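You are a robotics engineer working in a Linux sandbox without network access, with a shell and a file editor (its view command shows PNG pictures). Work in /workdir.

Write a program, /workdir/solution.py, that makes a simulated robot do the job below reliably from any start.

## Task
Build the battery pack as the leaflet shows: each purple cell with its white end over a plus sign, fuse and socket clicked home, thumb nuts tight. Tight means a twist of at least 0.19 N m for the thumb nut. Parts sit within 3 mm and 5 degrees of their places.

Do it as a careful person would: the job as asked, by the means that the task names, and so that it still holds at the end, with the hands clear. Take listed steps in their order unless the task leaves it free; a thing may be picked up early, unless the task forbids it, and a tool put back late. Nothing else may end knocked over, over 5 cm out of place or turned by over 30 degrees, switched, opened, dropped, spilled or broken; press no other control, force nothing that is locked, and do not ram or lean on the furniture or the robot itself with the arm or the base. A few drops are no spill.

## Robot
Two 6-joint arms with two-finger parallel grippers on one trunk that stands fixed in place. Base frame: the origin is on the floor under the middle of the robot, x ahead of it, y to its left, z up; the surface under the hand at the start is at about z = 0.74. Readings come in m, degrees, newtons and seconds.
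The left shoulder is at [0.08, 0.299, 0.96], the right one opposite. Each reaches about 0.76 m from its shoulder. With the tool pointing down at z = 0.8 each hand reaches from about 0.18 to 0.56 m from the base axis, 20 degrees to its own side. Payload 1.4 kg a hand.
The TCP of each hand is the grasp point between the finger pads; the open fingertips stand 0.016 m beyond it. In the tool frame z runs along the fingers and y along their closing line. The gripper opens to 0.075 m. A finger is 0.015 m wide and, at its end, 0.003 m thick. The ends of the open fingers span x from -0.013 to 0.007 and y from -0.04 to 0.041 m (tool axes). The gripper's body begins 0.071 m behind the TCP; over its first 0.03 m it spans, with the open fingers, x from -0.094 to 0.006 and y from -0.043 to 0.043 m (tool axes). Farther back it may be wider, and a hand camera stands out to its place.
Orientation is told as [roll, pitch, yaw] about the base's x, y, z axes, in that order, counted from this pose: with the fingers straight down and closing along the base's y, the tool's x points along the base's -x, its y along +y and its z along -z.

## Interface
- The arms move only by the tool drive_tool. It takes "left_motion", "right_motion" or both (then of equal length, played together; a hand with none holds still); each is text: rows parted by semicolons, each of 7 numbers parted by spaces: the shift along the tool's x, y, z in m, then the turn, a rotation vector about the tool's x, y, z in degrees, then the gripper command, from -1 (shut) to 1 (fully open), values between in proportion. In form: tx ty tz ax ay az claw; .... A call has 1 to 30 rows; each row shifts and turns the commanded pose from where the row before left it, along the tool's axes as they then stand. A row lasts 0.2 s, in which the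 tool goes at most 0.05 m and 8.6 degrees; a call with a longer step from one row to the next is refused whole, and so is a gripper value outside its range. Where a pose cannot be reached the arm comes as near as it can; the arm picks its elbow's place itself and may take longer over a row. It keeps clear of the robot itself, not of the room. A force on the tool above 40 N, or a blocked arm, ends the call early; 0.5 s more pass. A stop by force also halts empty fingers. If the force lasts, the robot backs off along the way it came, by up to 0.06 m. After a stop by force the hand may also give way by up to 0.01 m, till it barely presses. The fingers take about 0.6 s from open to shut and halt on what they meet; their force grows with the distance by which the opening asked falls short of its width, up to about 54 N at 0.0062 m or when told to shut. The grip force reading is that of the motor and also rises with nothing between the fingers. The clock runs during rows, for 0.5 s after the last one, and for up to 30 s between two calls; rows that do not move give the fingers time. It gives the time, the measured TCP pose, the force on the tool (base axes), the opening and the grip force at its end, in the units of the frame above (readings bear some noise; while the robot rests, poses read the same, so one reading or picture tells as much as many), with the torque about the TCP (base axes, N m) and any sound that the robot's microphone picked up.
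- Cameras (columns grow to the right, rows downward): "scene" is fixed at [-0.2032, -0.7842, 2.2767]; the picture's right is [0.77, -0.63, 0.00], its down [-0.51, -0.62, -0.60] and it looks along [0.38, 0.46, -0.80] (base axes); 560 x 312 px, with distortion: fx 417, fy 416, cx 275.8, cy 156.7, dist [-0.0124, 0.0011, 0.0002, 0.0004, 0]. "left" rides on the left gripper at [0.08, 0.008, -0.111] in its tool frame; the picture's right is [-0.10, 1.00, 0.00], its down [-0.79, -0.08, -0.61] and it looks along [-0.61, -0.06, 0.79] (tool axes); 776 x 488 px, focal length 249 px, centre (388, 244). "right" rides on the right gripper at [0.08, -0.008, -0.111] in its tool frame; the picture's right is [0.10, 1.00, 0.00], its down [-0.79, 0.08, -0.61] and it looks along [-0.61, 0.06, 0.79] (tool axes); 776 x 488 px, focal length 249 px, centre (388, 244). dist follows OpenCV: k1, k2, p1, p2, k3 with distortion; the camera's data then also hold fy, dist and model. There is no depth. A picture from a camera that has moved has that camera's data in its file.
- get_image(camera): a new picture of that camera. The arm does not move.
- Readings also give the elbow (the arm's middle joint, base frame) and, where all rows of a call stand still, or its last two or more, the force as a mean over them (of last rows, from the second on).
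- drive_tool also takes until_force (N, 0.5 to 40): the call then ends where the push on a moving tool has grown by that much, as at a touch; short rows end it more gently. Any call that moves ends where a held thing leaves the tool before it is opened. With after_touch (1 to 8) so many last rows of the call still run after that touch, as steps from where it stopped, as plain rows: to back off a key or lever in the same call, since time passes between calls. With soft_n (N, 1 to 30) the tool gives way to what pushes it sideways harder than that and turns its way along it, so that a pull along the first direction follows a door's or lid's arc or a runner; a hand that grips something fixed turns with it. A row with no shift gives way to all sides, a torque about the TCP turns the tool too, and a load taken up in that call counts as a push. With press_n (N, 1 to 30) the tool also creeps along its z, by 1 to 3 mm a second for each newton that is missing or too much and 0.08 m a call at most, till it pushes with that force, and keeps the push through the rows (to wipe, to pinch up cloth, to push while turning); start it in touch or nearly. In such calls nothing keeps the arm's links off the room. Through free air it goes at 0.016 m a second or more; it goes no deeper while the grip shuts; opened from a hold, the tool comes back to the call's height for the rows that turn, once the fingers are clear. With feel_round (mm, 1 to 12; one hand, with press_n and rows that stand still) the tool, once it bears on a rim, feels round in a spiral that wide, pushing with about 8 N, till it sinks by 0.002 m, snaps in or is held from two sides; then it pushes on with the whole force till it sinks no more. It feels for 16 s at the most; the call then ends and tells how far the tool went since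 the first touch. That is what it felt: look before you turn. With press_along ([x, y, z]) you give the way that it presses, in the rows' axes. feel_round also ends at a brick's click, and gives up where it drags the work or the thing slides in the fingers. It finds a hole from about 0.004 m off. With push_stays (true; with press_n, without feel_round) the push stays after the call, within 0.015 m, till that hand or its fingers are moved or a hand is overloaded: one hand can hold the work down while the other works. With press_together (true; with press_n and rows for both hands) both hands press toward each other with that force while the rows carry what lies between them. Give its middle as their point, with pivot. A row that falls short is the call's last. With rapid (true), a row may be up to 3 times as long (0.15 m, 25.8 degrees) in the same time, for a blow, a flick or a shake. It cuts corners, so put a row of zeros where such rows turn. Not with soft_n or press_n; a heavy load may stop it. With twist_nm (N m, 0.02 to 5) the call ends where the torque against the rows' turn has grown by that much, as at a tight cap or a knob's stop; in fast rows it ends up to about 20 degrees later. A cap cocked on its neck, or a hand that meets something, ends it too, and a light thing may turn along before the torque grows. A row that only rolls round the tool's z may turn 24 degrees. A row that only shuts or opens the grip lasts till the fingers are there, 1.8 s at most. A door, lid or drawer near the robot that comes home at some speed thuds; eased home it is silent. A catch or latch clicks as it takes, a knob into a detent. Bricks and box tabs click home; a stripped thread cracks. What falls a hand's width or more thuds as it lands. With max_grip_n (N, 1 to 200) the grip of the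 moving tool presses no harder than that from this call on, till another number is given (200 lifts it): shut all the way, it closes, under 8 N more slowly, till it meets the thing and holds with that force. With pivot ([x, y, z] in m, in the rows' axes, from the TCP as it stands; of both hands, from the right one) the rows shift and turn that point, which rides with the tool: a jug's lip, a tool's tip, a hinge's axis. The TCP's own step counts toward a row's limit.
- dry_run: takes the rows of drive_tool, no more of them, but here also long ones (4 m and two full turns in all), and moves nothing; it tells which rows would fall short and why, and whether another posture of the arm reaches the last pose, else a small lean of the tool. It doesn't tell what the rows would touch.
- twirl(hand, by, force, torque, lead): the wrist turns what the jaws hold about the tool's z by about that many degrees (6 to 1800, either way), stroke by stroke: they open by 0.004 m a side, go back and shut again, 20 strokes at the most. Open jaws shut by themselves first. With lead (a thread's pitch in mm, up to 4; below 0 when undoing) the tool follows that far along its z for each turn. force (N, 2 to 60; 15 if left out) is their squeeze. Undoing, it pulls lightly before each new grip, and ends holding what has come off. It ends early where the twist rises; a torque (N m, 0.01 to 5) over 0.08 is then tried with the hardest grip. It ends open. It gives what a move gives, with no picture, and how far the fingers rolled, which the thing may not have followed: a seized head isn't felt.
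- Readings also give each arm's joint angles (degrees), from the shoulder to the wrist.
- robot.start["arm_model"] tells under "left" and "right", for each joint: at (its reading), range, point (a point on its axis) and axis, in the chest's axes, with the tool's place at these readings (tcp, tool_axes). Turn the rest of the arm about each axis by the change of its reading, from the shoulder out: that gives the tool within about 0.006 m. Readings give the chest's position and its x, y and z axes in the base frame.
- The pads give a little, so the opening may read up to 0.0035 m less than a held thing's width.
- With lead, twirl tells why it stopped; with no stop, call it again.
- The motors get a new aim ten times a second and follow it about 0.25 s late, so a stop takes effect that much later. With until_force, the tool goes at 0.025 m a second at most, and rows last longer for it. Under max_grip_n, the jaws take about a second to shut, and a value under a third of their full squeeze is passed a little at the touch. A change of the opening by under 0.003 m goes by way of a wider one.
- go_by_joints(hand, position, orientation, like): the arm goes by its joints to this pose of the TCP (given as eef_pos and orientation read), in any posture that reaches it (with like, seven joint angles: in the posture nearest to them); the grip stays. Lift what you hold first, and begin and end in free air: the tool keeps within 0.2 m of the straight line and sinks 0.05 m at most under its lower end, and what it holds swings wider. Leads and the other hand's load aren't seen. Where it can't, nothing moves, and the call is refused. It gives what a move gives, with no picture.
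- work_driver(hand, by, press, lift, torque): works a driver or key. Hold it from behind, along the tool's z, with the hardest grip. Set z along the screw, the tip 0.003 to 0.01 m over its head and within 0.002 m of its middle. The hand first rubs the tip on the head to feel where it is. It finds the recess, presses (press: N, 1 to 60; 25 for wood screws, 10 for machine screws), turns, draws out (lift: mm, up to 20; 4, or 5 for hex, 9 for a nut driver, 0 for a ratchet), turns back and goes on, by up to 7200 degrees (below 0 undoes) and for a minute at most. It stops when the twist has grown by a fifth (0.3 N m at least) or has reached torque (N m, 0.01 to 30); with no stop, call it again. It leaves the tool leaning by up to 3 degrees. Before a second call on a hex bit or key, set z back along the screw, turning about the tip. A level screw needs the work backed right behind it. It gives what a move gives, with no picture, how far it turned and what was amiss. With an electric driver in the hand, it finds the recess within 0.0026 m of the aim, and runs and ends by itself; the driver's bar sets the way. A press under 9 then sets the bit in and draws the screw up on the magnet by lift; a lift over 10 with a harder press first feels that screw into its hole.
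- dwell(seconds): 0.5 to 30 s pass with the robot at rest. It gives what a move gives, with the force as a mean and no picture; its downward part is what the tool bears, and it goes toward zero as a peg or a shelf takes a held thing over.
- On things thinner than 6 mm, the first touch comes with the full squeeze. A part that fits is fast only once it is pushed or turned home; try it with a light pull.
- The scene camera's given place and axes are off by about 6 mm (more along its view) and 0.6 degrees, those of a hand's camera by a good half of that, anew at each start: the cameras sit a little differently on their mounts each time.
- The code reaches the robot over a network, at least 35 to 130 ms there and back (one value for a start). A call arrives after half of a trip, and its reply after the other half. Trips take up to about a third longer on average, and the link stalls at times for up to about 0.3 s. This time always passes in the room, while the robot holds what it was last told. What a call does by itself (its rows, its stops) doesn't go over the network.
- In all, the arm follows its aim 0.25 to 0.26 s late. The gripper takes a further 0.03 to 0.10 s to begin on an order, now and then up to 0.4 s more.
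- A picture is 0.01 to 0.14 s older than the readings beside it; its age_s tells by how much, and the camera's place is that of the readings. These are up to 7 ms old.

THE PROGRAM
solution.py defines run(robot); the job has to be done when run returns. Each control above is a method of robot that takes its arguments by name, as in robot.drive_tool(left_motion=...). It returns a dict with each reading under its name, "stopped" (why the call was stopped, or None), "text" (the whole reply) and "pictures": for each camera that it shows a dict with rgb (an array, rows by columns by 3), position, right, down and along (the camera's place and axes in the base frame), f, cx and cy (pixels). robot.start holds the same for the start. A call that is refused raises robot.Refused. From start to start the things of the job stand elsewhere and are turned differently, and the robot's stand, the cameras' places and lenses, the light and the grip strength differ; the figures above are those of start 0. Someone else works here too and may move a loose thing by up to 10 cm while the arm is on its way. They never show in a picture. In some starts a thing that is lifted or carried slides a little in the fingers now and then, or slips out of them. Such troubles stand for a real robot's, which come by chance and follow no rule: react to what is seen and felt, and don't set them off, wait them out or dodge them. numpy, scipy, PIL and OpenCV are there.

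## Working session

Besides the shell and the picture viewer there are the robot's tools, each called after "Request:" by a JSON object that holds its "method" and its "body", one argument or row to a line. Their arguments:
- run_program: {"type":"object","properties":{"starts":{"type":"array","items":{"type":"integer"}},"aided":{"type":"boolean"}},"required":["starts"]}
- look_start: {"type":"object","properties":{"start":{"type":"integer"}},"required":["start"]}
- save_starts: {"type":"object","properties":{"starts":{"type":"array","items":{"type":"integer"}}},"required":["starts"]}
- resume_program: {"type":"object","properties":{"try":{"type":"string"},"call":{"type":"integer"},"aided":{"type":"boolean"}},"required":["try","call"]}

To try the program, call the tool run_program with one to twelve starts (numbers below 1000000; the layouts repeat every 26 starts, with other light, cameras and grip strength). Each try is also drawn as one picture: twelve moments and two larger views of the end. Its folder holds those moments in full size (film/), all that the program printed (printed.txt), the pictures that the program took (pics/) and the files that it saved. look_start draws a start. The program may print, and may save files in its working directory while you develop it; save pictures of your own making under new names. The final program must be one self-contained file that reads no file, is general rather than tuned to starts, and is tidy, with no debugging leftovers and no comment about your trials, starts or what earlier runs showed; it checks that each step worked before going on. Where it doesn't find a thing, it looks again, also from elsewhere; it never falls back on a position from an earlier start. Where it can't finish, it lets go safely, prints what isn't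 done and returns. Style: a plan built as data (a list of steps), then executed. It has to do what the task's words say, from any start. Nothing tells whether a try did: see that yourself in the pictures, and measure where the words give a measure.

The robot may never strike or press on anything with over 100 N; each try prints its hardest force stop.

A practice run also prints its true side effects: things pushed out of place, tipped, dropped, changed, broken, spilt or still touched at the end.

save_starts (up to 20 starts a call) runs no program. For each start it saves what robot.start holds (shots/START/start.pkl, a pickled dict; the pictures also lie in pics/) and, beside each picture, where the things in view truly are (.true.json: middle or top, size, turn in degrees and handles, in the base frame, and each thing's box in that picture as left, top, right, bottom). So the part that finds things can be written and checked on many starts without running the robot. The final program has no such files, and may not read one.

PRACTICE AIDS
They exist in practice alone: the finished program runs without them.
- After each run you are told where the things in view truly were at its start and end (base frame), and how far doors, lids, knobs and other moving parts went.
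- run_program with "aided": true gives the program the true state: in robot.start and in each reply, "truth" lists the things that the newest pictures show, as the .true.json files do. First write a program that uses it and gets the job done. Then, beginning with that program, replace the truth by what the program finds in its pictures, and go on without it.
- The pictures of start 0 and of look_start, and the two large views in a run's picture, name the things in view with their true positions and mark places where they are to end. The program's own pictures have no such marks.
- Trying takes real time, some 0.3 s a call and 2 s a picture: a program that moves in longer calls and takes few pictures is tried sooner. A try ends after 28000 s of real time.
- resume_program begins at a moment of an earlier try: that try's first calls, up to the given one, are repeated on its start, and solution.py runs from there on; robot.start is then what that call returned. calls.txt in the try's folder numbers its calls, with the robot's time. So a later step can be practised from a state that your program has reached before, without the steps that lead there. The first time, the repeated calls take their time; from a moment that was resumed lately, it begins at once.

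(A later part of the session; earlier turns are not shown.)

View /workdir/v/a.png

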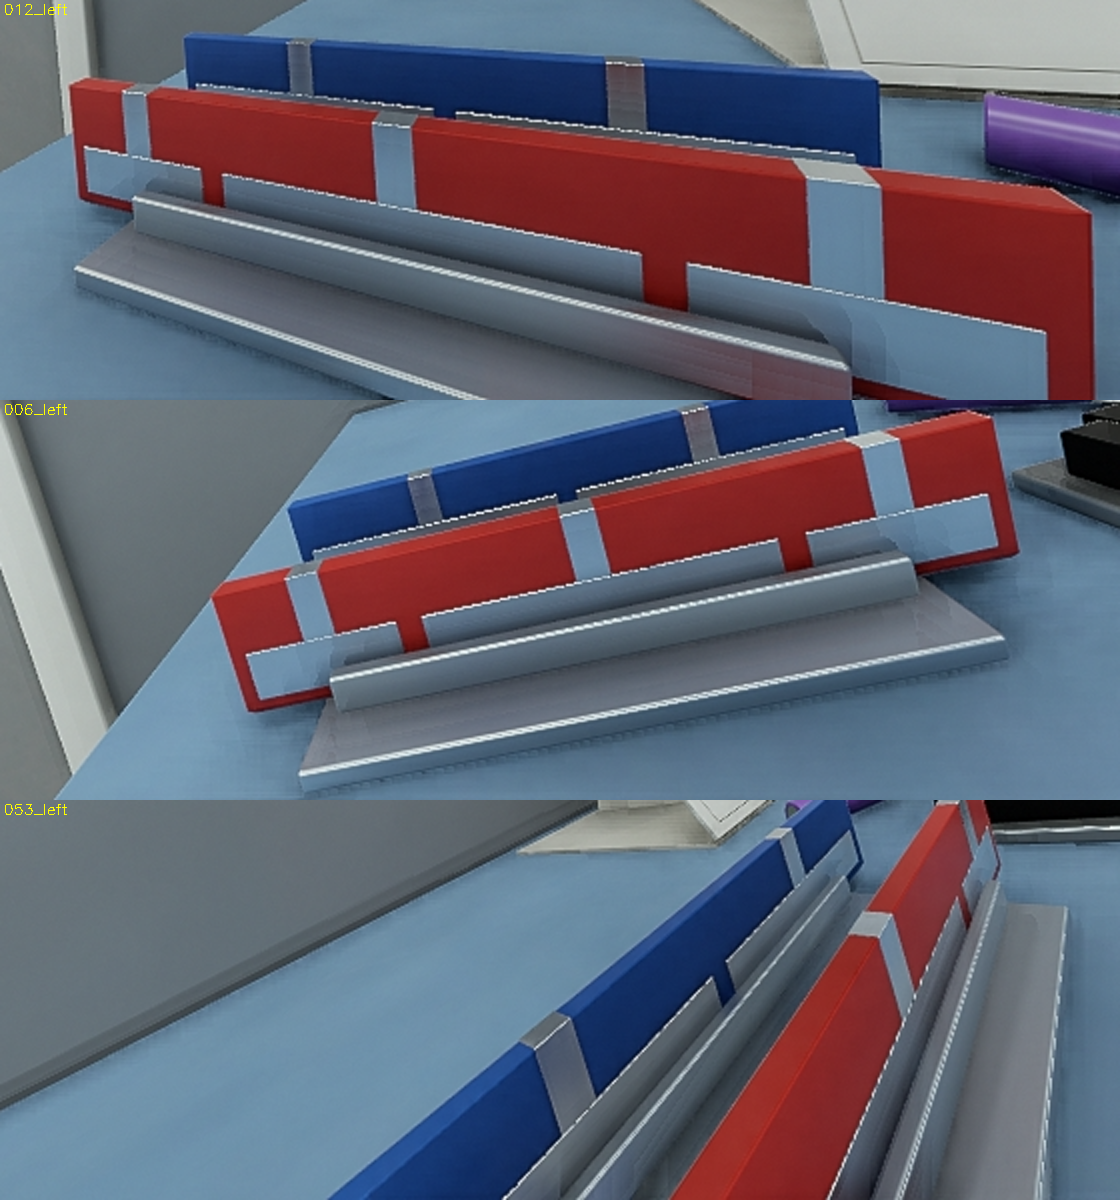

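```bash
cd /workdir; ls; ls dev dev/src runs; wc -l dev/src/*.py dev/*.py; cat dev/src/a_geom.py dev/src/b_arm.py
```

```text
dev
pics
runs
shots
solution.py
start0
v
dev:
__pycache__
ba.py
c0.py
dv.py
ffit.py
fit1.py
fit2.py
fixba.py
ftri.py
gr.py
h.pkl
hfit.py
kin.py
lib0.py
look.py
m.py
mont.py
ortho.py
rec.py
src
sw.pkl
sweep.py
t1.py
t2.py
t3.py
t4.py
t5.py
tomo.py
v5.pkl

dev/src:
__pycache__
a_geom.py
b_arm.py
c_vision.py
d_hand.py
e_parts.py
f_calib.py

runs:
002_start1
003_start0
004_start5
005_start5
006_start5
007_start5
008_start0
009_start2
009_start5
010_start4
011_start4
012_start4
013_start4
014_start0
014_start4
014_start5
  198 dev/src/a_geom.py
   79 dev/src/b_arm.py
  247 dev/src/c_vision.py
  119 dev/src/d_hand.py
   53 dev/src/e_parts.py
  106 dev/src/f_calib.py
   83 dev/ba.py
    7 dev/c0.py
   25 dev/dv.py
   43 dev/ffit.py
   44 dev/fit1.py
   31 dev/fit2.py
    6 dev/fixba.py
   22 dev/ftri.py
   15 dev/gr.py
   86 dev/hfit.py
   29 dev/kin.py
   40 dev/lib0.py
   20 dev/look.py
   14 dev/m.py
   11 dev/mont.py
   15 dev/ortho.py
   46 dev/rec.py
   31 dev/sweep.py
   23 dev/t1.py
   26 dev/t2.py
   12 dev/t3.py
   19 dev/t4.py
   27 dev/t5.py
   34 dev/tomo.py
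 1511 total
import copy
import functools
import itertools

import cv2
import numpy as np
from scipy.linalg import block_diag
from scipy.spatial import ConvexHull
from scipy.spatial.transform import Rotation

# ---------------------------------------------------------------- poses
# Lengths are in mm. A pose is a 4 x 4 matrix. Heights count from the bench top.

BENCH_Z = 740.0
X, Y, Z = np.eye(3)


def unit(v):
    return v / (np.linalg.norm(v, axis=-1, keepdims=True) + 1e-12)


def rotation(vector):
    """The matrix of a rotation vector in radians."""
    return cv2.Rodrigues(np.array(vector, float))[0]


def rotvec(matrix):
    return Rotation.from_matrix(matrix[..., :3, :3]).as_rotvec()


def pose(place=(0, 0, 0), axes=None):
    out = np.eye(4)
    out[:3, 3] = place
    if axes is not None:
        out[:3, :3] = axes
    return out


def shift(x=0.0, y=0.0, z=0.0):
    return pose((x, y, z))


def turn(axis, degrees):
    """The turn about an axis through the origin; an array of angles gives a stack of poses."""
    angle = np.radians(degrees)[..., None, None]
    k = np.zeros((4, 4))
    k[:3, :3] = np.cross(np.eye(3), unit(axis))
    return np.eye(4) + np.sin(angle) * k + (1 - np.cos(angle)) * k @ k


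def inv(t):
    return np.linalg.inv(t)


def apply(t, points):
    return np.asarray(points) @ t[:3, :3].T + t[:3, 3]


def nudged(t, delta):
    """The pose shifted by delta[:3] and turned about its own origin by delta[3:] (outer axes)."""
    return pose(t[:3, 3] + delta[:3], rotation(delta[3:]) @ t[:3, :3])


def difference(to, start):
    """The delta for which nudged(start, delta) is `to`."""
    return np.concatenate([to[..., :3, 3] - start[..., :3, 3], rotvec(to @ inv(start))], -1)


def angle_between(a, b):
    return np.degrees(np.arccos(np.clip(unit(a) @ unit(b), -1, 1)))


def heading(v):
    return np.degrees(np.arctan2(v[1], v[0]))


# ---------------------------------------------------------------- solids and shapes

class Solid:
    """A convex body: its bounding planes, and points with tangents along its edges."""

    def __init__(self, planes, colour, points=(), tangents=(), spine=(), radius=0.0):
        self.planes, self.colour, self.radius = np.array(planes, float), colour, radius
        self.points, self.tangents, self.spine = (
            np.reshape(a, (-1, 3)) for a in (points, tangents, spine))


def along(a, b, step):
    """Evenly spread points between a and b, and the tangent at each."""
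    a, b = np.array(a, float), np.array(b, float)
    count = max(1, int(np.linalg.norm(b - a) / step + 0.37))
    share = (np.arange(count)[:, None] + 0.5) / count
    return a + share * (b - a), np.tile(unit(b - a), (count, 1))


def box(x, y, z, colour, step=4.0):
    """A box between the given bounds. With step 0 its edges aren't looked for in pictures."""
    bounds = np.sort([x, y, z], axis=1)
    planes = [[*(s * np.eye(3)[i]), s * bounds[i, k]] for i in range(3) for k, s in enumerate((-1, 1))]
    thick = bounds[:, 1] - bounds[:, 0] > 0.3
    edges = []
    for corner in itertools.product(*[(0, 1) if t else (1,) for t in thick]):
        for i in range(3):
            if step and corner[i] == 0:
                a = bounds[range(3), corner]
                b = a.copy()
                b[i] = bounds[i, 1]
                edges.append(along(a, b, step))
    return Solid(planes, colour, *[np.vstack(e) for e in zip(*edges)])


def rod(axis, middle, radius, ends, colour, step=3.0):
    """A cylinder along axis 0, 1 or 2; `middle` holds the other two coordinates."""
    w = np.eye(3)[axis]
    u, v = np.delete(np.eye(3), axis, 0)
    foot = middle[0] * u + middle[1] * v

    def ring(count):
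        a = np.arange(count)[:, None] * 2 * np.pi / count
        return np.cos(a) * u + np.sin(a) * v

    planes = [[*n, n @ foot + radius * np.cos(np.pi / 16)] for n in ring(16)]
    planes += [[*-w, -min(ends)], [*w, max(ends)]]
    if not step:
        return Solid(planes, colour)
    out = ring(max(10, int(2 * np.pi * radius / step + 0.37)))
    thick = abs(ends[1] - ends[0]) > 0.3
    rims = ends if thick else ends[1:]
    points = np.vstack([foot + e * w + radius * out for e in rims])
    tangents = np.vstack([np.cross(w, out) for _ in rims])
    spine = along(foot + ends[0] * w, foot + ends[1] * w, step)[0] if thick else ()
    solid = Solid(planes, colour, points, tangents, spine, radius)
    solid.axis = w
    return solid


def hull(corners, colour, edges=(), step=2.0):
    """The convex hull of the corners; `edges` lists the pairs of corners to look for."""
    corners = np.array(corners, float)
    equations = ConvexHull(corners).equations * [1, 1, 1, -1]
    planes = equations[np.unique(equations.round(4), axis=0, return_index=True)[1]]
    lines = [along(corners[a], corners[b], step) for a, b in edges]
    return Solid(planes, colour, *[np.vstack(e) for e in zip(*lines)])


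class Shape:
    """A union of solids in a frame of its own."""

    def __init__(self, solids):
        self.solids = solids
        self.colours = np.array([s.colour for s in solids], float)
        self.points = np.vstack([s.points for s in solids])
        self.tangents = np.vstack([s.tangents for s in solids])
        rods = [s for s in solids if len(s.spine)]
        self.spine = np.vstack([np.zeros((0, 7))] + [
            np.c_[s.spine, np.tile([*s.axis, s.radius], (len(s.spine), 1))] for s in rods])
        self.groups = []
        for count in sorted({len(s.planes) for s in solids}):
            index = np.array([i for i, s in enumerate(solids) if len(s.planes) == count])
            planes = np.array([solids[i].planes for i in index], np.float32).transpose(1, 0, 2)
            self.groups.append((index, np.ascontiguousarray(planes)))

    def outline(self, eye):
        """Edge points and tangents, with the contours of the rods as seen from the eye."""
        middle, axis, radius = self.spine[:, :3], self.spine[:, 3:6], self.spine[:, 6:]
        out = eye - middle
        out -= axis * (out * axis).sum(1, keepdims=True)
        lean = np.minimum(radius / (np.linalg.norm(out, axis=1, keepdims=True) + 1e-9), 1)
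        out = unit(out)
        side = np.cross(axis, out) * np.sqrt(1 - lean ** 2)
        contours = [middle + radius * (lean * out + s * side) for s in (1, -1)]
        return np.vstack([self.points] + contours), np.vstack([self.tangents, axis, axis])

    def cast(self, eye, rays):
        """For each ray from the eye: the multiple of it to the first hit, the solid, the normal."""
        rays = rays.astype(np.float32)
        each = np.arange(len(rays))
        reach, solid, normal = np.full(len(rays), np.inf), np.zeros(len(rays), int), np.zeros_like(rays)
        for index, planes in self.groups:
            room = (planes[..., 3] - planes[..., :3] @ eye.astype(np.float32))[..., None]
            rate = (planes[..., :3].reshape(-1, 3) @ rays.T).reshape(*planes.shape[:2], -1)
            rate[rate == 0] = 1e-9
            cross = room / rate
            entries = np.where(rate < 0, cross, np.float32(0))
            enter = entries.max(0)
            leave = np.where(rate > 0, cross, np.float32(np.inf)).min(0)
            enter[(enter > leave) | (enter <= 0)] = np.inf
            first = enter.argmin(0)
            hit = each[enter[first, each] < reach]
            reach[hit], solid[hit] = enter[first[hit], hit], index[first[hit]]
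            normal[hit] = planes[entries[:, first[hit], hit].argmax(0), first[hit], :3]
        return reach, solid, normal

    def distance(self, points):
        """A lower bound of each point's distance from the shape; below zero inside it."""
        points = np.c_[points, -np.ones(len(points))].astype(np.float32)
        return np.min([(planes.reshape(-1, 4) @ points.T).reshape(*planes.shape[:2], -1).max(0).min(0)
                       for _, planes in self.groups], axis=0)
from a_geom import *  # dev

# ---------------------------------------------------------------- kinematics
# Joints, in degrees: swing, shoulder, elbow, wrist pitch, wrist side, roll.

JOINT_LOW = np.array([-110.0, -70, 9, -68, -80, -114])
JOINT_HIGH = np.array([110.0, 110, 155, 98, 80, 114])
JOINT_AXES = (Z, Y, Y, Y, X, Z)
LINK_MASSES = ((1, 0.8, (0, 0, 132)), (2, 1.0, (0, 0, 126)), (3, 0.8, (0, 0, 37)), (5, 0.7, (4, 0, 67)))
OFFSET_SPREAD = np.array([1.0, 1.5, 1.5, 2, 2, 4])
USUAL_GIVE = np.array([0, 0.05, 0.1, 0.7, 0.7, 0])
GIVE_SPREAD = np.array([0.01, 0.06, 0.15, 0.4, 0.4, 0.3])
POINTING_DOWN = turn(Y, 180)


def tool_pose(place, yaw=0.0, forward=0.0, roll=0.0):
    """A tool pose: fingers down, then rolled, tipped forward and turned about the vertical."""
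    return shift(*place) @ turn(Z, yaw) @ turn(Y, -forward) @ turn(X, roll) @ POINTING_DOWN


class Kinematics:
    def __init__(self, start, side):
        model = start["arm_model"][side]
        points = np.array(model["point"]) * 1000
        foot, shoulder, _, elbow, wrist, cross, roll = points
        roll_axis = unit(np.array(model["axis"][6]))
        centre = roll + roll_axis * ((cross - roll) @ roll_axis)
        self.foot = np.r_[foot[:2], shoulder[2] - BENCH_Z] + np.array(start["chest position"]) * 1000
        self.lengths = np.linalg.norm([(shoulder - foot) * [1, 1, 0], elbow - shoulder,
                                       wrist - elbow, centre - wrist], axis=1)
        self.tool_offset = np.array(model["tool_axes"]) @ (np.array(model["tcp"]) * 1000 - centre)
        self.links = [shift(*self.foot), shift(x=self.lengths[0]),
                      *(shift(z=length) for length in self.lengths[1:]), np.eye(4)]

    def frames(self, joints):
        frames, frame = [], np.eye(4)
        for i, (link, axis) in enumerate(zip(self.links, JOINT_AXES)):
            frame = frame @ link @ turn(axis, joints[..., i])
            frames.append(frame)
        return frames

    def forward(self, joints):
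        return self.frames(joints)[-1] @ shift(*self.tool_offset)

    def weight_torques(self, joints):
        frames = self.frames(joints)
        torques = np.zeros(joints.shape)
        for link, mass, middle in LINK_MASSES:
            place = frames[link] @ np.r_[middle, 1.0]
            for i in range(1, link + 1):
                lever, axis = place - frames[i][..., 3], frames[i][..., :3, :3] @ JOINT_AXES[i]
                torques[..., i] += mass * 0.00981 * (lever[..., 0] * axis[..., 1] - lever[..., 1] * axis[..., 0])
        return torques

    def inverse(self, tools):
        """The joints for tool poses. Out of reach, the elbow comes out below zero."""
        offset, upper, fore, link = self.lengths
        axes = tools[..., :3, :3]
        centre = tools[..., :3, 3] - axes @ self.tool_offset - self.foot
        swing = np.arctan2(centre[..., 1], centre[..., 0])
        cos, sin = np.cos(swing)[..., None], np.sin(swing)[..., None]
        radial = cos * axes[..., 0, :] + sin * axes[..., 1, :]
        lateral = cos * axes[..., 1, :] - sin * axes[..., 0, :]
        pitch = np.arctan2(radial[..., 2], axes[..., 2, 2]) % (2 * np.pi)
        side = -np.arcsin(np.clip(lateral[..., 2], -1, 1))
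        roll = np.arctan2(lateral[..., 0], lateral[..., 1])
        out = np.hypot(centre[..., 0], centre[..., 1]) - offset - link * np.sin(pitch)
        up = centre[..., 2] - link * np.cos(pitch)
        stretch = (out ** 2 + up ** 2 - upper ** 2 - fore ** 2) / (2 * upper * fore)
        elbow = np.arccos(np.clip(stretch, -1, 1))
        shoulder = np.arctan2(out, up) - np.arctan2(fore * np.sin(elbow), upper + fore * np.cos(elbow))
        wrist = pitch - shoulder - elbow
        elbow = elbow - np.maximum(stretch - 1, 0)
        return np.degrees(np.stack([swing, shoulder, elbow, wrist, side, roll], -1))


def slack(joints):
    """Degrees left to the nearest joint limit; below zero beyond it."""
    return np.minimum(joints - JOINT_LOW, JOINT_HIGH - joints).min(-1)
```

```bash
cd /workdir; cat dev/src/c_vision.py dev/src/d_hand.py
```

```text
from a_geom import *  # dev

# ---------------------------------------------------------------- fitting shapes to pictures

BENCH_COLOUR = (110, 150, 185)
UNSEEN, OTHER, BENCH, PALE, GREY, DARK, BLACK, RED, ORANGE, YELLOW, GREEN, BLUE, PURPLE = range(13)


class View:
    """A picture, with the camera's pose and the shapes of the hand that hide part of it."""

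    def __init__(self, picture, camera):
        self.rgb = cv2.GaussianBlur(np.ascontiguousarray(picture["rgb"]), (0, 0), 0.6)
        self.focal = picture["f"]
        self.centre = np.array([picture["cx"], picture["cy"]]) - 0.5
        self.camera = camera
        self.riders, self.sighting = [], None

    def pixels(self, local):
        return local[..., :2] / np.maximum(local[..., 2:], 1e-6) * self.focal + self.centre

    def project(self, points):
        return self.pixels(apply(inv(self.camera), points))

    def rays(self, pixels):
        flat = (np.asarray(pixels) - self.centre) / self.focal
        return np.concatenate([flat, np.ones_like(flat[..., :1])], -1)

    def on_level(self, pixels, height):
        """Where the pixels' rays meet the level plane at that height."""
        rays = self.rays(pixels) @ self.camera[:3, :3].T
        return self.camera[:3, 3] + rays * (height - self.camera[2, 3]) / np.minimum(rays[..., 2:], -1e-6)

    def inside(self, pixels, margin=3):
        return ((pixels > margin) & (pixels < np.array(self.rgb.shape[1::-1]) - 1 - margin)).all(-1)

    def sample(self, pixels):
        grid = pixels.astype(np.float32)
        return cv2.remap(self.rgb, grid[..., 0], grid[..., 1], cv2.INTER_LINEAR,
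                         borderMode=cv2.BORDER_REPLICATE).astype(np.float32)

    def tints(self):
        """The kind of colour at each pixel."""
        hue, saturation, value = cv2.split(cv2.cvtColor(self.rgb.astype(np.float32), cv2.COLOR_RGB2HSV))
        bluish = (hue > 192) & (hue < 232)
        bench = value[bluish & (saturation > 0.28) & (saturation < 0.6) & (value > 90)]
        value = value / (np.median(bench) if len(bench) > 3000 else 190)
        vivid = (saturation > 0.42) & (value > 0.22)
        rules = {RED: vivid & ((hue < 11) | (hue > 335)),
                 ORANGE: vivid & (hue < 31),
                 YELLOW: vivid & (hue < 64),
                 GREEN: (saturation > 0.25) & (value > 0.2) & (hue > 108) & (hue < 175),
                 PURPLE: (saturation > 0.25) & (value > 0.22) & (hue > 245) & (hue < 310),
                 BLUE: vivid & (hue > 200) & (hue < 245) & (saturation > 0.63),
                 BLACK: value < 0.2,
                 BENCH: bluish & (saturation > 0.27) & (value > 0.5),
                 DARK: (value < 0.55) & (saturation < 0.36),
                 PALE: bluish & (saturation > 0.15),
                 GREY: saturation < 0.2}
        tints = np.select(list(rules.values()), list(rules), OTHER).astype(np.uint8)
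        rows, columns = tints.shape
        coarse = np.mgrid[2:rows:4, 2:columns:4][::-1].transpose(1, 2, 0)
        hand = (self.trace([], self.rays(coarse.reshape(-1, 2)))[2] >= 0).reshape(coarse.shape[:2])
        hand = cv2.dilate(hand.astype(np.uint8), np.ones((3, 3), np.uint8))
        tints[cv2.resize(hand, (columns, rows), interpolation=cv2.INTER_NEAREST) > 0] = UNSEEN
        return tints

    def tints_at(self, points):
        local = apply(inv(self.camera), points)
        pixels = self.pixels(local)
        seen = (local[..., 2] > 20) & self.inside(pixels, 0)
        column, row = np.moveaxis(np.rint(pixels * seen[..., None]).astype(int), -1, 0)
        return np.where(seen, self.tints[row, column], UNSEEN)

    def trace(self, bodies, rays):
        """Depth, expected colour and body number for rays in the camera's frame."""
        depth, which = np.full(len(rays), np.inf), np.full(len(rays), -1)
        colour = np.tile(np.array(BENCH_COLOUR, float), (len(rays), 1))
        bodies = list(bodies) + [(shape, self.camera @ at) for shape, at in self.riders]
        for number, (shape, at) in enumerate(bodies):
            eye = inv(at) @ self.camera
            reach, solid, normal = shape.cast(eye[:3, 3], rays @ eye[:3, :3].T)
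            hit = reach < depth
            depth[hit], which[hit] = reach[hit], number
            colour[hit] = shape.colours[solid[hit]] * (0.7 + 0.3 * normal[hit] @ at[2, :3])[:, None]
        return depth, colour, which


class Edges:
    """The edges of one body that a view should show, and the step in colour across each."""

    def __init__(self, view, shape, at, others=(), most=700):
        self.view = view
        seen = inv(view.camera) @ at
        points, tangents = shape.outline(inv(seen)[:3, 3])
        local = apply(seen, points)
        keep = np.flatnonzero((local[:, 2] > 25) & view.inside(view.pixels(local)))
        keep = np.random.default_rng(0).permutation(keep)[:4 * most]
        bodies = [(shape, at)] + list(others)
        depth = view.trace(bodies, local[keep] / local[keep, 2:])[0]
        keep = keep[depth > local[keep, 2] - 0.08]
        pixels = view.pixels(local[keep])
        run = view.pixels(local[keep] + 0.1 * tangents[keep] @ seen[:3, :3].T) - pixels
        normals = unit(run[:, ::-1] * [1, -1])
        probes = np.vstack([pixels + normals, pixels - normals])
        depth, colour, which = (a.reshape(2, len(keep), *a.shape[1:])
                                for a in view.trace(bodies, view.rays(probes)))
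        step = colour[0] - colour[1]
        covered = ((which > 0) & (depth < local[keep, 2] - 1.5)).any(0)
        good = np.flatnonzero((np.linalg.norm(step, axis=1) > 40) & ~covered & (which == 0).any(0))[:most]
        self.index = keep[good]
        self.points, self.normals, self.step = points[self.index], normals[good], step[good]
        self.found, self.weight = pixels[good], np.zeros(len(good))

    def search(self, at, reach):
        """Finds each edge within `reach` pixels of where the pose puts it."""
        if not len(self.points):
            return
        pixels = self.view.project(apply(at, self.points))
        offsets = np.arange(-reach - 1, reach + 1.1, 0.5)
        profile = self.view.sample(pixels[:, None] + offsets[:, None] * self.normals[:, None])
        change = profile[:, 2:] - profile[:, :-2]
        slope = (change * unit(self.step)[:, None]).sum(2)
        slope *= np.clip(slope / (np.linalg.norm(change, axis=2) + 1e-6) / 0.7, 0, 1)
        before, here, after = slope[:, :-2], slope[:, 1:-1], slope[:, 2:]
        offsets = offsets[2:-2]
        full = 0.3 * np.linalg.norm(self.step, axis=1, keepdims=True)
        strength = np.minimum(here / full, 1) * ((here > before) & (here >= after) & (here > 4))
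        peak = (strength * np.exp(-0.7 * (offsets / reach) ** 2)).argmax(1)
        pick = np.arange(len(peak)), peak
        bend = np.minimum(before[pick] - 2 * here[pick] + after[pick], -1e-6)
        fine = np.clip(0.25 * (before[pick] - after[pick]) / bend, -0.3, 0.3)
        self.found = pixels + (offsets[peak] + fine)[:, None] * self.normals
        self.weight = np.clip((strength[pick] - 0.15) / 0.5, 0, 1)

    def misses(self, at):
        return ((self.view.project(apply(at, self.points)) - self.found) * self.normals).sum(1)

    def equations(self, at, scale):
        """Robust normal equations for a nudge of the body's pose."""
        world = apply(at, self.points)
        local = apply(inv(self.view.camera), world)
        slant = (self.normals * local[:, :2]).sum(1) / local[:, 2]
        rate = (np.c_[self.normals, -slant] * self.view.focal / local[:, 2:]) @ self.view.camera[:3, :3].T
        jacobian = np.c_[rate, np.cross(world - at[:3, 3], rate)]
        miss = self.misses(at)
        weight = self.weight / (1 + (miss / scale) ** 2) ** 2
        return (jacobian.T * weight) @ jacobian, -(jacobian.T * weight) @ miss

    def support(self, at):
        return (self.weight / (1 + (self.misses(at) / 0.9) ** 4)).sum()


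def stiffness(mm, degrees, axes=np.eye(3)):
    """The information matrix of a pose that is known to so many mm and degrees along the axes."""
    spread = np.r_[np.ones(3) * mm, np.radians(np.ones(3) * degrees)]
    frame = np.kron(np.eye(2), axes)
    return frame @ np.diag(spread ** -2.0) @ frame.T


class Fit:
    """The pose of a shape that best matches the edges in the views, starting from a guess."""

    def __init__(self, views, shape, guess, prior, others=(), reaches=(6, 3, 1.5), most=700):
        at = guess
        for stage, reach in enumerate(reaches):
            if stage == 0 or np.abs(difference(at, traced) * [1, 1, 1, 40, 40, 40]).max() > 1:
                traced = at
                self.edges = [Edges(view, shape, at, others, most) for view in views]
            for _ in range(2):
                for edges in self.edges:
                    edges.search(at, reach)
                for scale in (0.8 * reach, 0.5 * reach):
                    terms = [edges.equations(at, scale) for edges in self.edges]
                    self.information = sum(t[0] for t in terms)
                    pull = sum(t[1] for t in terms) + prior @ difference(guess, at)
                    at = nudged(at, np.linalg.solve(self.information + prior, pull))
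        self.pose = at
        self.count = sum(len(edges.points) for edges in self.edges)
        self.support = sum(edges.support(at) for edges in self.edges)
        self.share = self.support / max(self.count, 1)


class Overhead:
    """The views merged into maps of a patch of the bench, as if seen from straight above."""

    def __init__(self, views, low, high, step=2.0):
        self.views, self.low, self.step = views, np.array(low[:2], float), step
        self.x, self.y = (np.arange(a, b, step, dtype=np.float32) for a, b in zip(low, high))
        self.layers, self.shares = {}, {}

    def layer(self, view, height):
        """The view's tint at each cell of the level plane at that height."""
        seen = inv(view.camera) @ shift(*self.low, height)
        plane = seen[:3, [1, 0, 3]] * [self.step, self.step, 1]
        lens = np.array([[view.focal, 0, view.centre[0]], [0, view.focal, view.centre[1]], [0, 0, 1]])
        return cv2.warpPerspective(view.tints, lens @ plane, (len(self.y), len(self.x)),
                                   flags=cv2.WARP_INVERSE_MAP | cv2.INTER_NEAREST)

    def share(self, tints, height):
        """At each cell, the share of the views that show one of the tints; near views count more."""
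        if (tints, height) not in self.shares:
            if height not in self.layers:
                self.layers[height] = [self.layer(view, height) for view in self.views]
            table = np.isin(np.arange(256), tints).astype(np.uint8)
            votes, total = np.zeros((2, len(self.x), len(self.y)), np.float32)
            for view, layer in zip(self.views, self.layers[height]):
                x, y, z = view.camera[:3, 3].astype(np.float32)
                nearness = np.float32(1e4) / ((self.x[:, None] - x) ** 2 + (self.y - y) ** 2 + z * z)
                weight = nearness * nearness * (layer != UNSEEN)
                votes += weight * cv2.LUT(layer, table)
                total += weight
            self.shares[tints, height] = votes / (total + np.float32(1e-4))
        return self.shares[tints, height]

    def cells(self, points):
        index = np.rint((points[..., :2] - self.low) / self.step).astype(int)
        return np.clip(index[..., 0], 0, len(self.x) - 1), np.clip(index[..., 1], 0, len(self.y) - 1)

    def search(self, pattern, yaws, count, apart):
        """The best matches of a pattern, as (score, level pose on the bench), `apart` mm from each other.

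        A pattern lists (weight, tints, height, points); its first entry tells where to try it."""
        maps = [self.share(tints, height) for _, tints, height, _ in pattern]
        anchor = pattern[0][3].mean(0)
        near = cv2.blur(maps[0], (7, 7))[::2, ::2]
        spots = np.argwhere(near > 0.25 * min(near.max(), 0.8) + 0.01) * 2 * self.step + self.low
        if not len(spots):
            return []
        scores = np.zeros((len(yaws), len(spots)))
        for k, yaw in enumerate(yaws):
            axes = turn(Z, yaw)[:2, :2]
            for shares, (weight, _, _, points) in zip(maps, pattern):
                scores[k] += weight * shares[self.cells(spots[:, None] + (points - anchor) @ axes.T)].mean(1)
        scores /= sum(max(entry[0], 0) for entry in pattern)
        best, matches = scores.max(0), []
        while len(matches) < count and best.max() > 0:
            i = best.argmax()
            matches.append((best[i], shift(*spots[i]) @ turn(Z, yaws[scores[:, i].argmax()]) @ shift(*-anchor)))
            best[np.linalg.norm(spots - spots[i], axis=1) < apart] = 0
        return matches


def grid(*axes):
    """All points that combine the given coordinates."""
    return np.array(list(itertools.product(*map(np.atleast_1d, axes))), float)
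from b_arm import *  # dev
from c_vision import *  # dev

# ---------------------------------------------------------------- the hand

FULL_GAP = 75.0
TIP = 16.0
# Sections of a finger: tool z, front x, outer and inner face counted from half the gap.
FINGER_SECTIONS = ((TIP, -5.4, 2.74, 0.13), (2, -18, 5.24, 0.13), (-11, -29.8, 7.63, 0.96),
                   (-40, -56.4, 19.84, 2.88), (-54, -72, 28, 3.0))
FINGER_BACK = 5.65
HAND_COLOUR = (50, 52, 58)


def hand_shape(gap):
    solids = [box((-94, 3), (-42, 42), (-66, -85), HAND_COLOUR, 0),
              box((-80, -7), (-39, 39), (-85, -104), HAND_COLOUR, 0),
              rod(2, (-43, 0), 31, (-100, -210), HAND_COLOUR, 0)]
    for side in (1, -1):
        for k in range(4):
            corners = [(x, side * (gap / 2 + y), z) for z, front, outer, inner in FINGER_SECTIONS[k:k + 2]
                       for x, y in ((front, inner), (FINGER_BACK, inner), (FINGER_BACK, outer), (front, inner + 1.5))]
            edges = [(0, 4), (2, 6)] * (k < 3) + [(0, 1), (1, 2), (2, 3), (3, 0)] * (k == 0)
            solids.append(hull(corners, HAND_COLOUR, edges, 1.5))
        solids.append(box((-80, 7), (0, side * (gap / 2 + 29)), (-54, -72), HAND_COLOUR, 0))
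    return Shape(solids)


def eased(count):
    """Shares of a way that starts and ends smoothly."""
    share = np.arange(1, count + 1) / count
    return share * share * (3 - 2 * share)


def reported_camera(picture):
    axes = Rotation.from_matrix(np.array([picture[k] for k in ("right", "down", "along")]).T).as_matrix()
    return pose(np.array(picture["position"]) * 1000 - BENCH_Z * Z, axes)


class Arm:
    """One arm. Its poses are true poses: the readings, corrected by the calibration."""

    def __init__(self, robot, side):
        self.robot, self.side = robot, side
        self.sign = 1 if side == "left" else -1
        self.model = Kinematics(robot.start, side)
        self.offsets, self.give = np.zeros(6), USUAL_GIVE.copy()
        self.read(robot.start)
        self.told_mount = inv(self.model.forward(self.joints)) @ reported_camera(robot.start["pictures"][side])
        self.mount = self.told_mount
        self.aim, self.lag = self.joints, np.zeros(6)
        self.opening = FULL_GAP

    def read(self, reply):
        name = self.side + "_"
        axes = Rotation.from_euler("xyz", reply[name + "orientation"], degrees=True).as_matrix()
        told = pose(np.array(reply[name + "eef_pos"]) * 1000 - BENCH_Z * Z, axes) @ POINTING_DOWN
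        self.joints = self.model.inverse(told)
        self.gap = reply[name + "finger_gap"] * 1000
        self.force = np.array(reply[name + "wrist_force"])
        self.moment = np.array(reply[name + "moment"])
        self.stopped, self.text = reply["stopped"], reply["text"]

    def tool_at(self, joints):
        return self.model.forward(joints + self.offsets + self.give * self.model.weight_torques(joints))

    def joints_for(self, tools):
        joints = self.model.inverse(tools) - self.offsets
        return joints - self.give * self.model.weight_torques(joints)

    @property
    def tool(self):
        return self.tool_at(self.joints)

    def send(self, aims, **options):
        """Plays one row for each joint aim. Tells whether they all ran."""
        tools = self.model.forward(np.vstack([self.aim, aims]))
        claw = np.clip(2 * self.opening / FULL_GAP - 1, -1, 1)
        rows = [" ".join(f"{v:.6f}" for v in (*step[:3, 3] / 1000, *np.degrees(rotvec(step)), claw))
                for step in inv(tools[:-1]) @ tools[1:]]
        for first in range(0, len(rows), 30):
            motion = {self.side + "_motion": "; ".join(rows[first:first + 30])}
            self.read(self.robot.drive_tool(**motion, **options))
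            if self.stopped:
                self.aim = self.joints
                return False
        self.aim = aims[-1]
        return True

    def follow(self, waypoints, pace=30.0, **options):
        """Goes through joint waypoints, at some `pace` mm a row at most, starting and ending smoothly."""
        corners = np.vstack([self.aim, np.atleast_2d(waypoints) + self.lag])
        fine = np.vstack([np.linspace(a, b, 8, endpoint=False) for a, b in zip(corners, corners[1:])] + [corners[-1]])
        tools = self.model.forward(fine)
        steps = inv(tools[:-1]) @ tools[1:]
        turns = np.degrees(Rotation.from_matrix(steps[:, :3, :3]).magnitude())
        rows = np.maximum(np.linalg.norm(steps[:, :3, 3], axis=1) / pace, turns / min(7.5, pace / 3))
        rows = np.r_[0, np.cumsum(rows + 1e-9)]
        count = int(np.ceil(rows[-1])) + 4
        speeds = np.minimum(1, (np.minimum(np.arange(count), np.arange(count)[::-1]) + 0.5) / 3.5)
        marks = np.cumsum(speeds) / speeds.sum() * rows[-1]
        return self.send(np.array([np.interp(marks, rows, column) for column in fine.T]).T, **options)

    def grip(self, opening, **options):
        self.opening = opening
        return self.send([self.aim], **options)

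    def look(self):
        picture = self.robot.get_image(camera=self.side)["pictures"][self.side]
        view = View(picture, None)
        view.arm, view.gap = self, self.gap
        view.joints = self.model.inverse(reported_camera(picture) @ inv(self.told_mount))
        self.situate(view)
        return view

    def situate(self, view):
        view.camera = self.tool_at(view.joints) @ self.mount
        view.riders = [(hand_shape(view.gap), inv(self.mount))]
```

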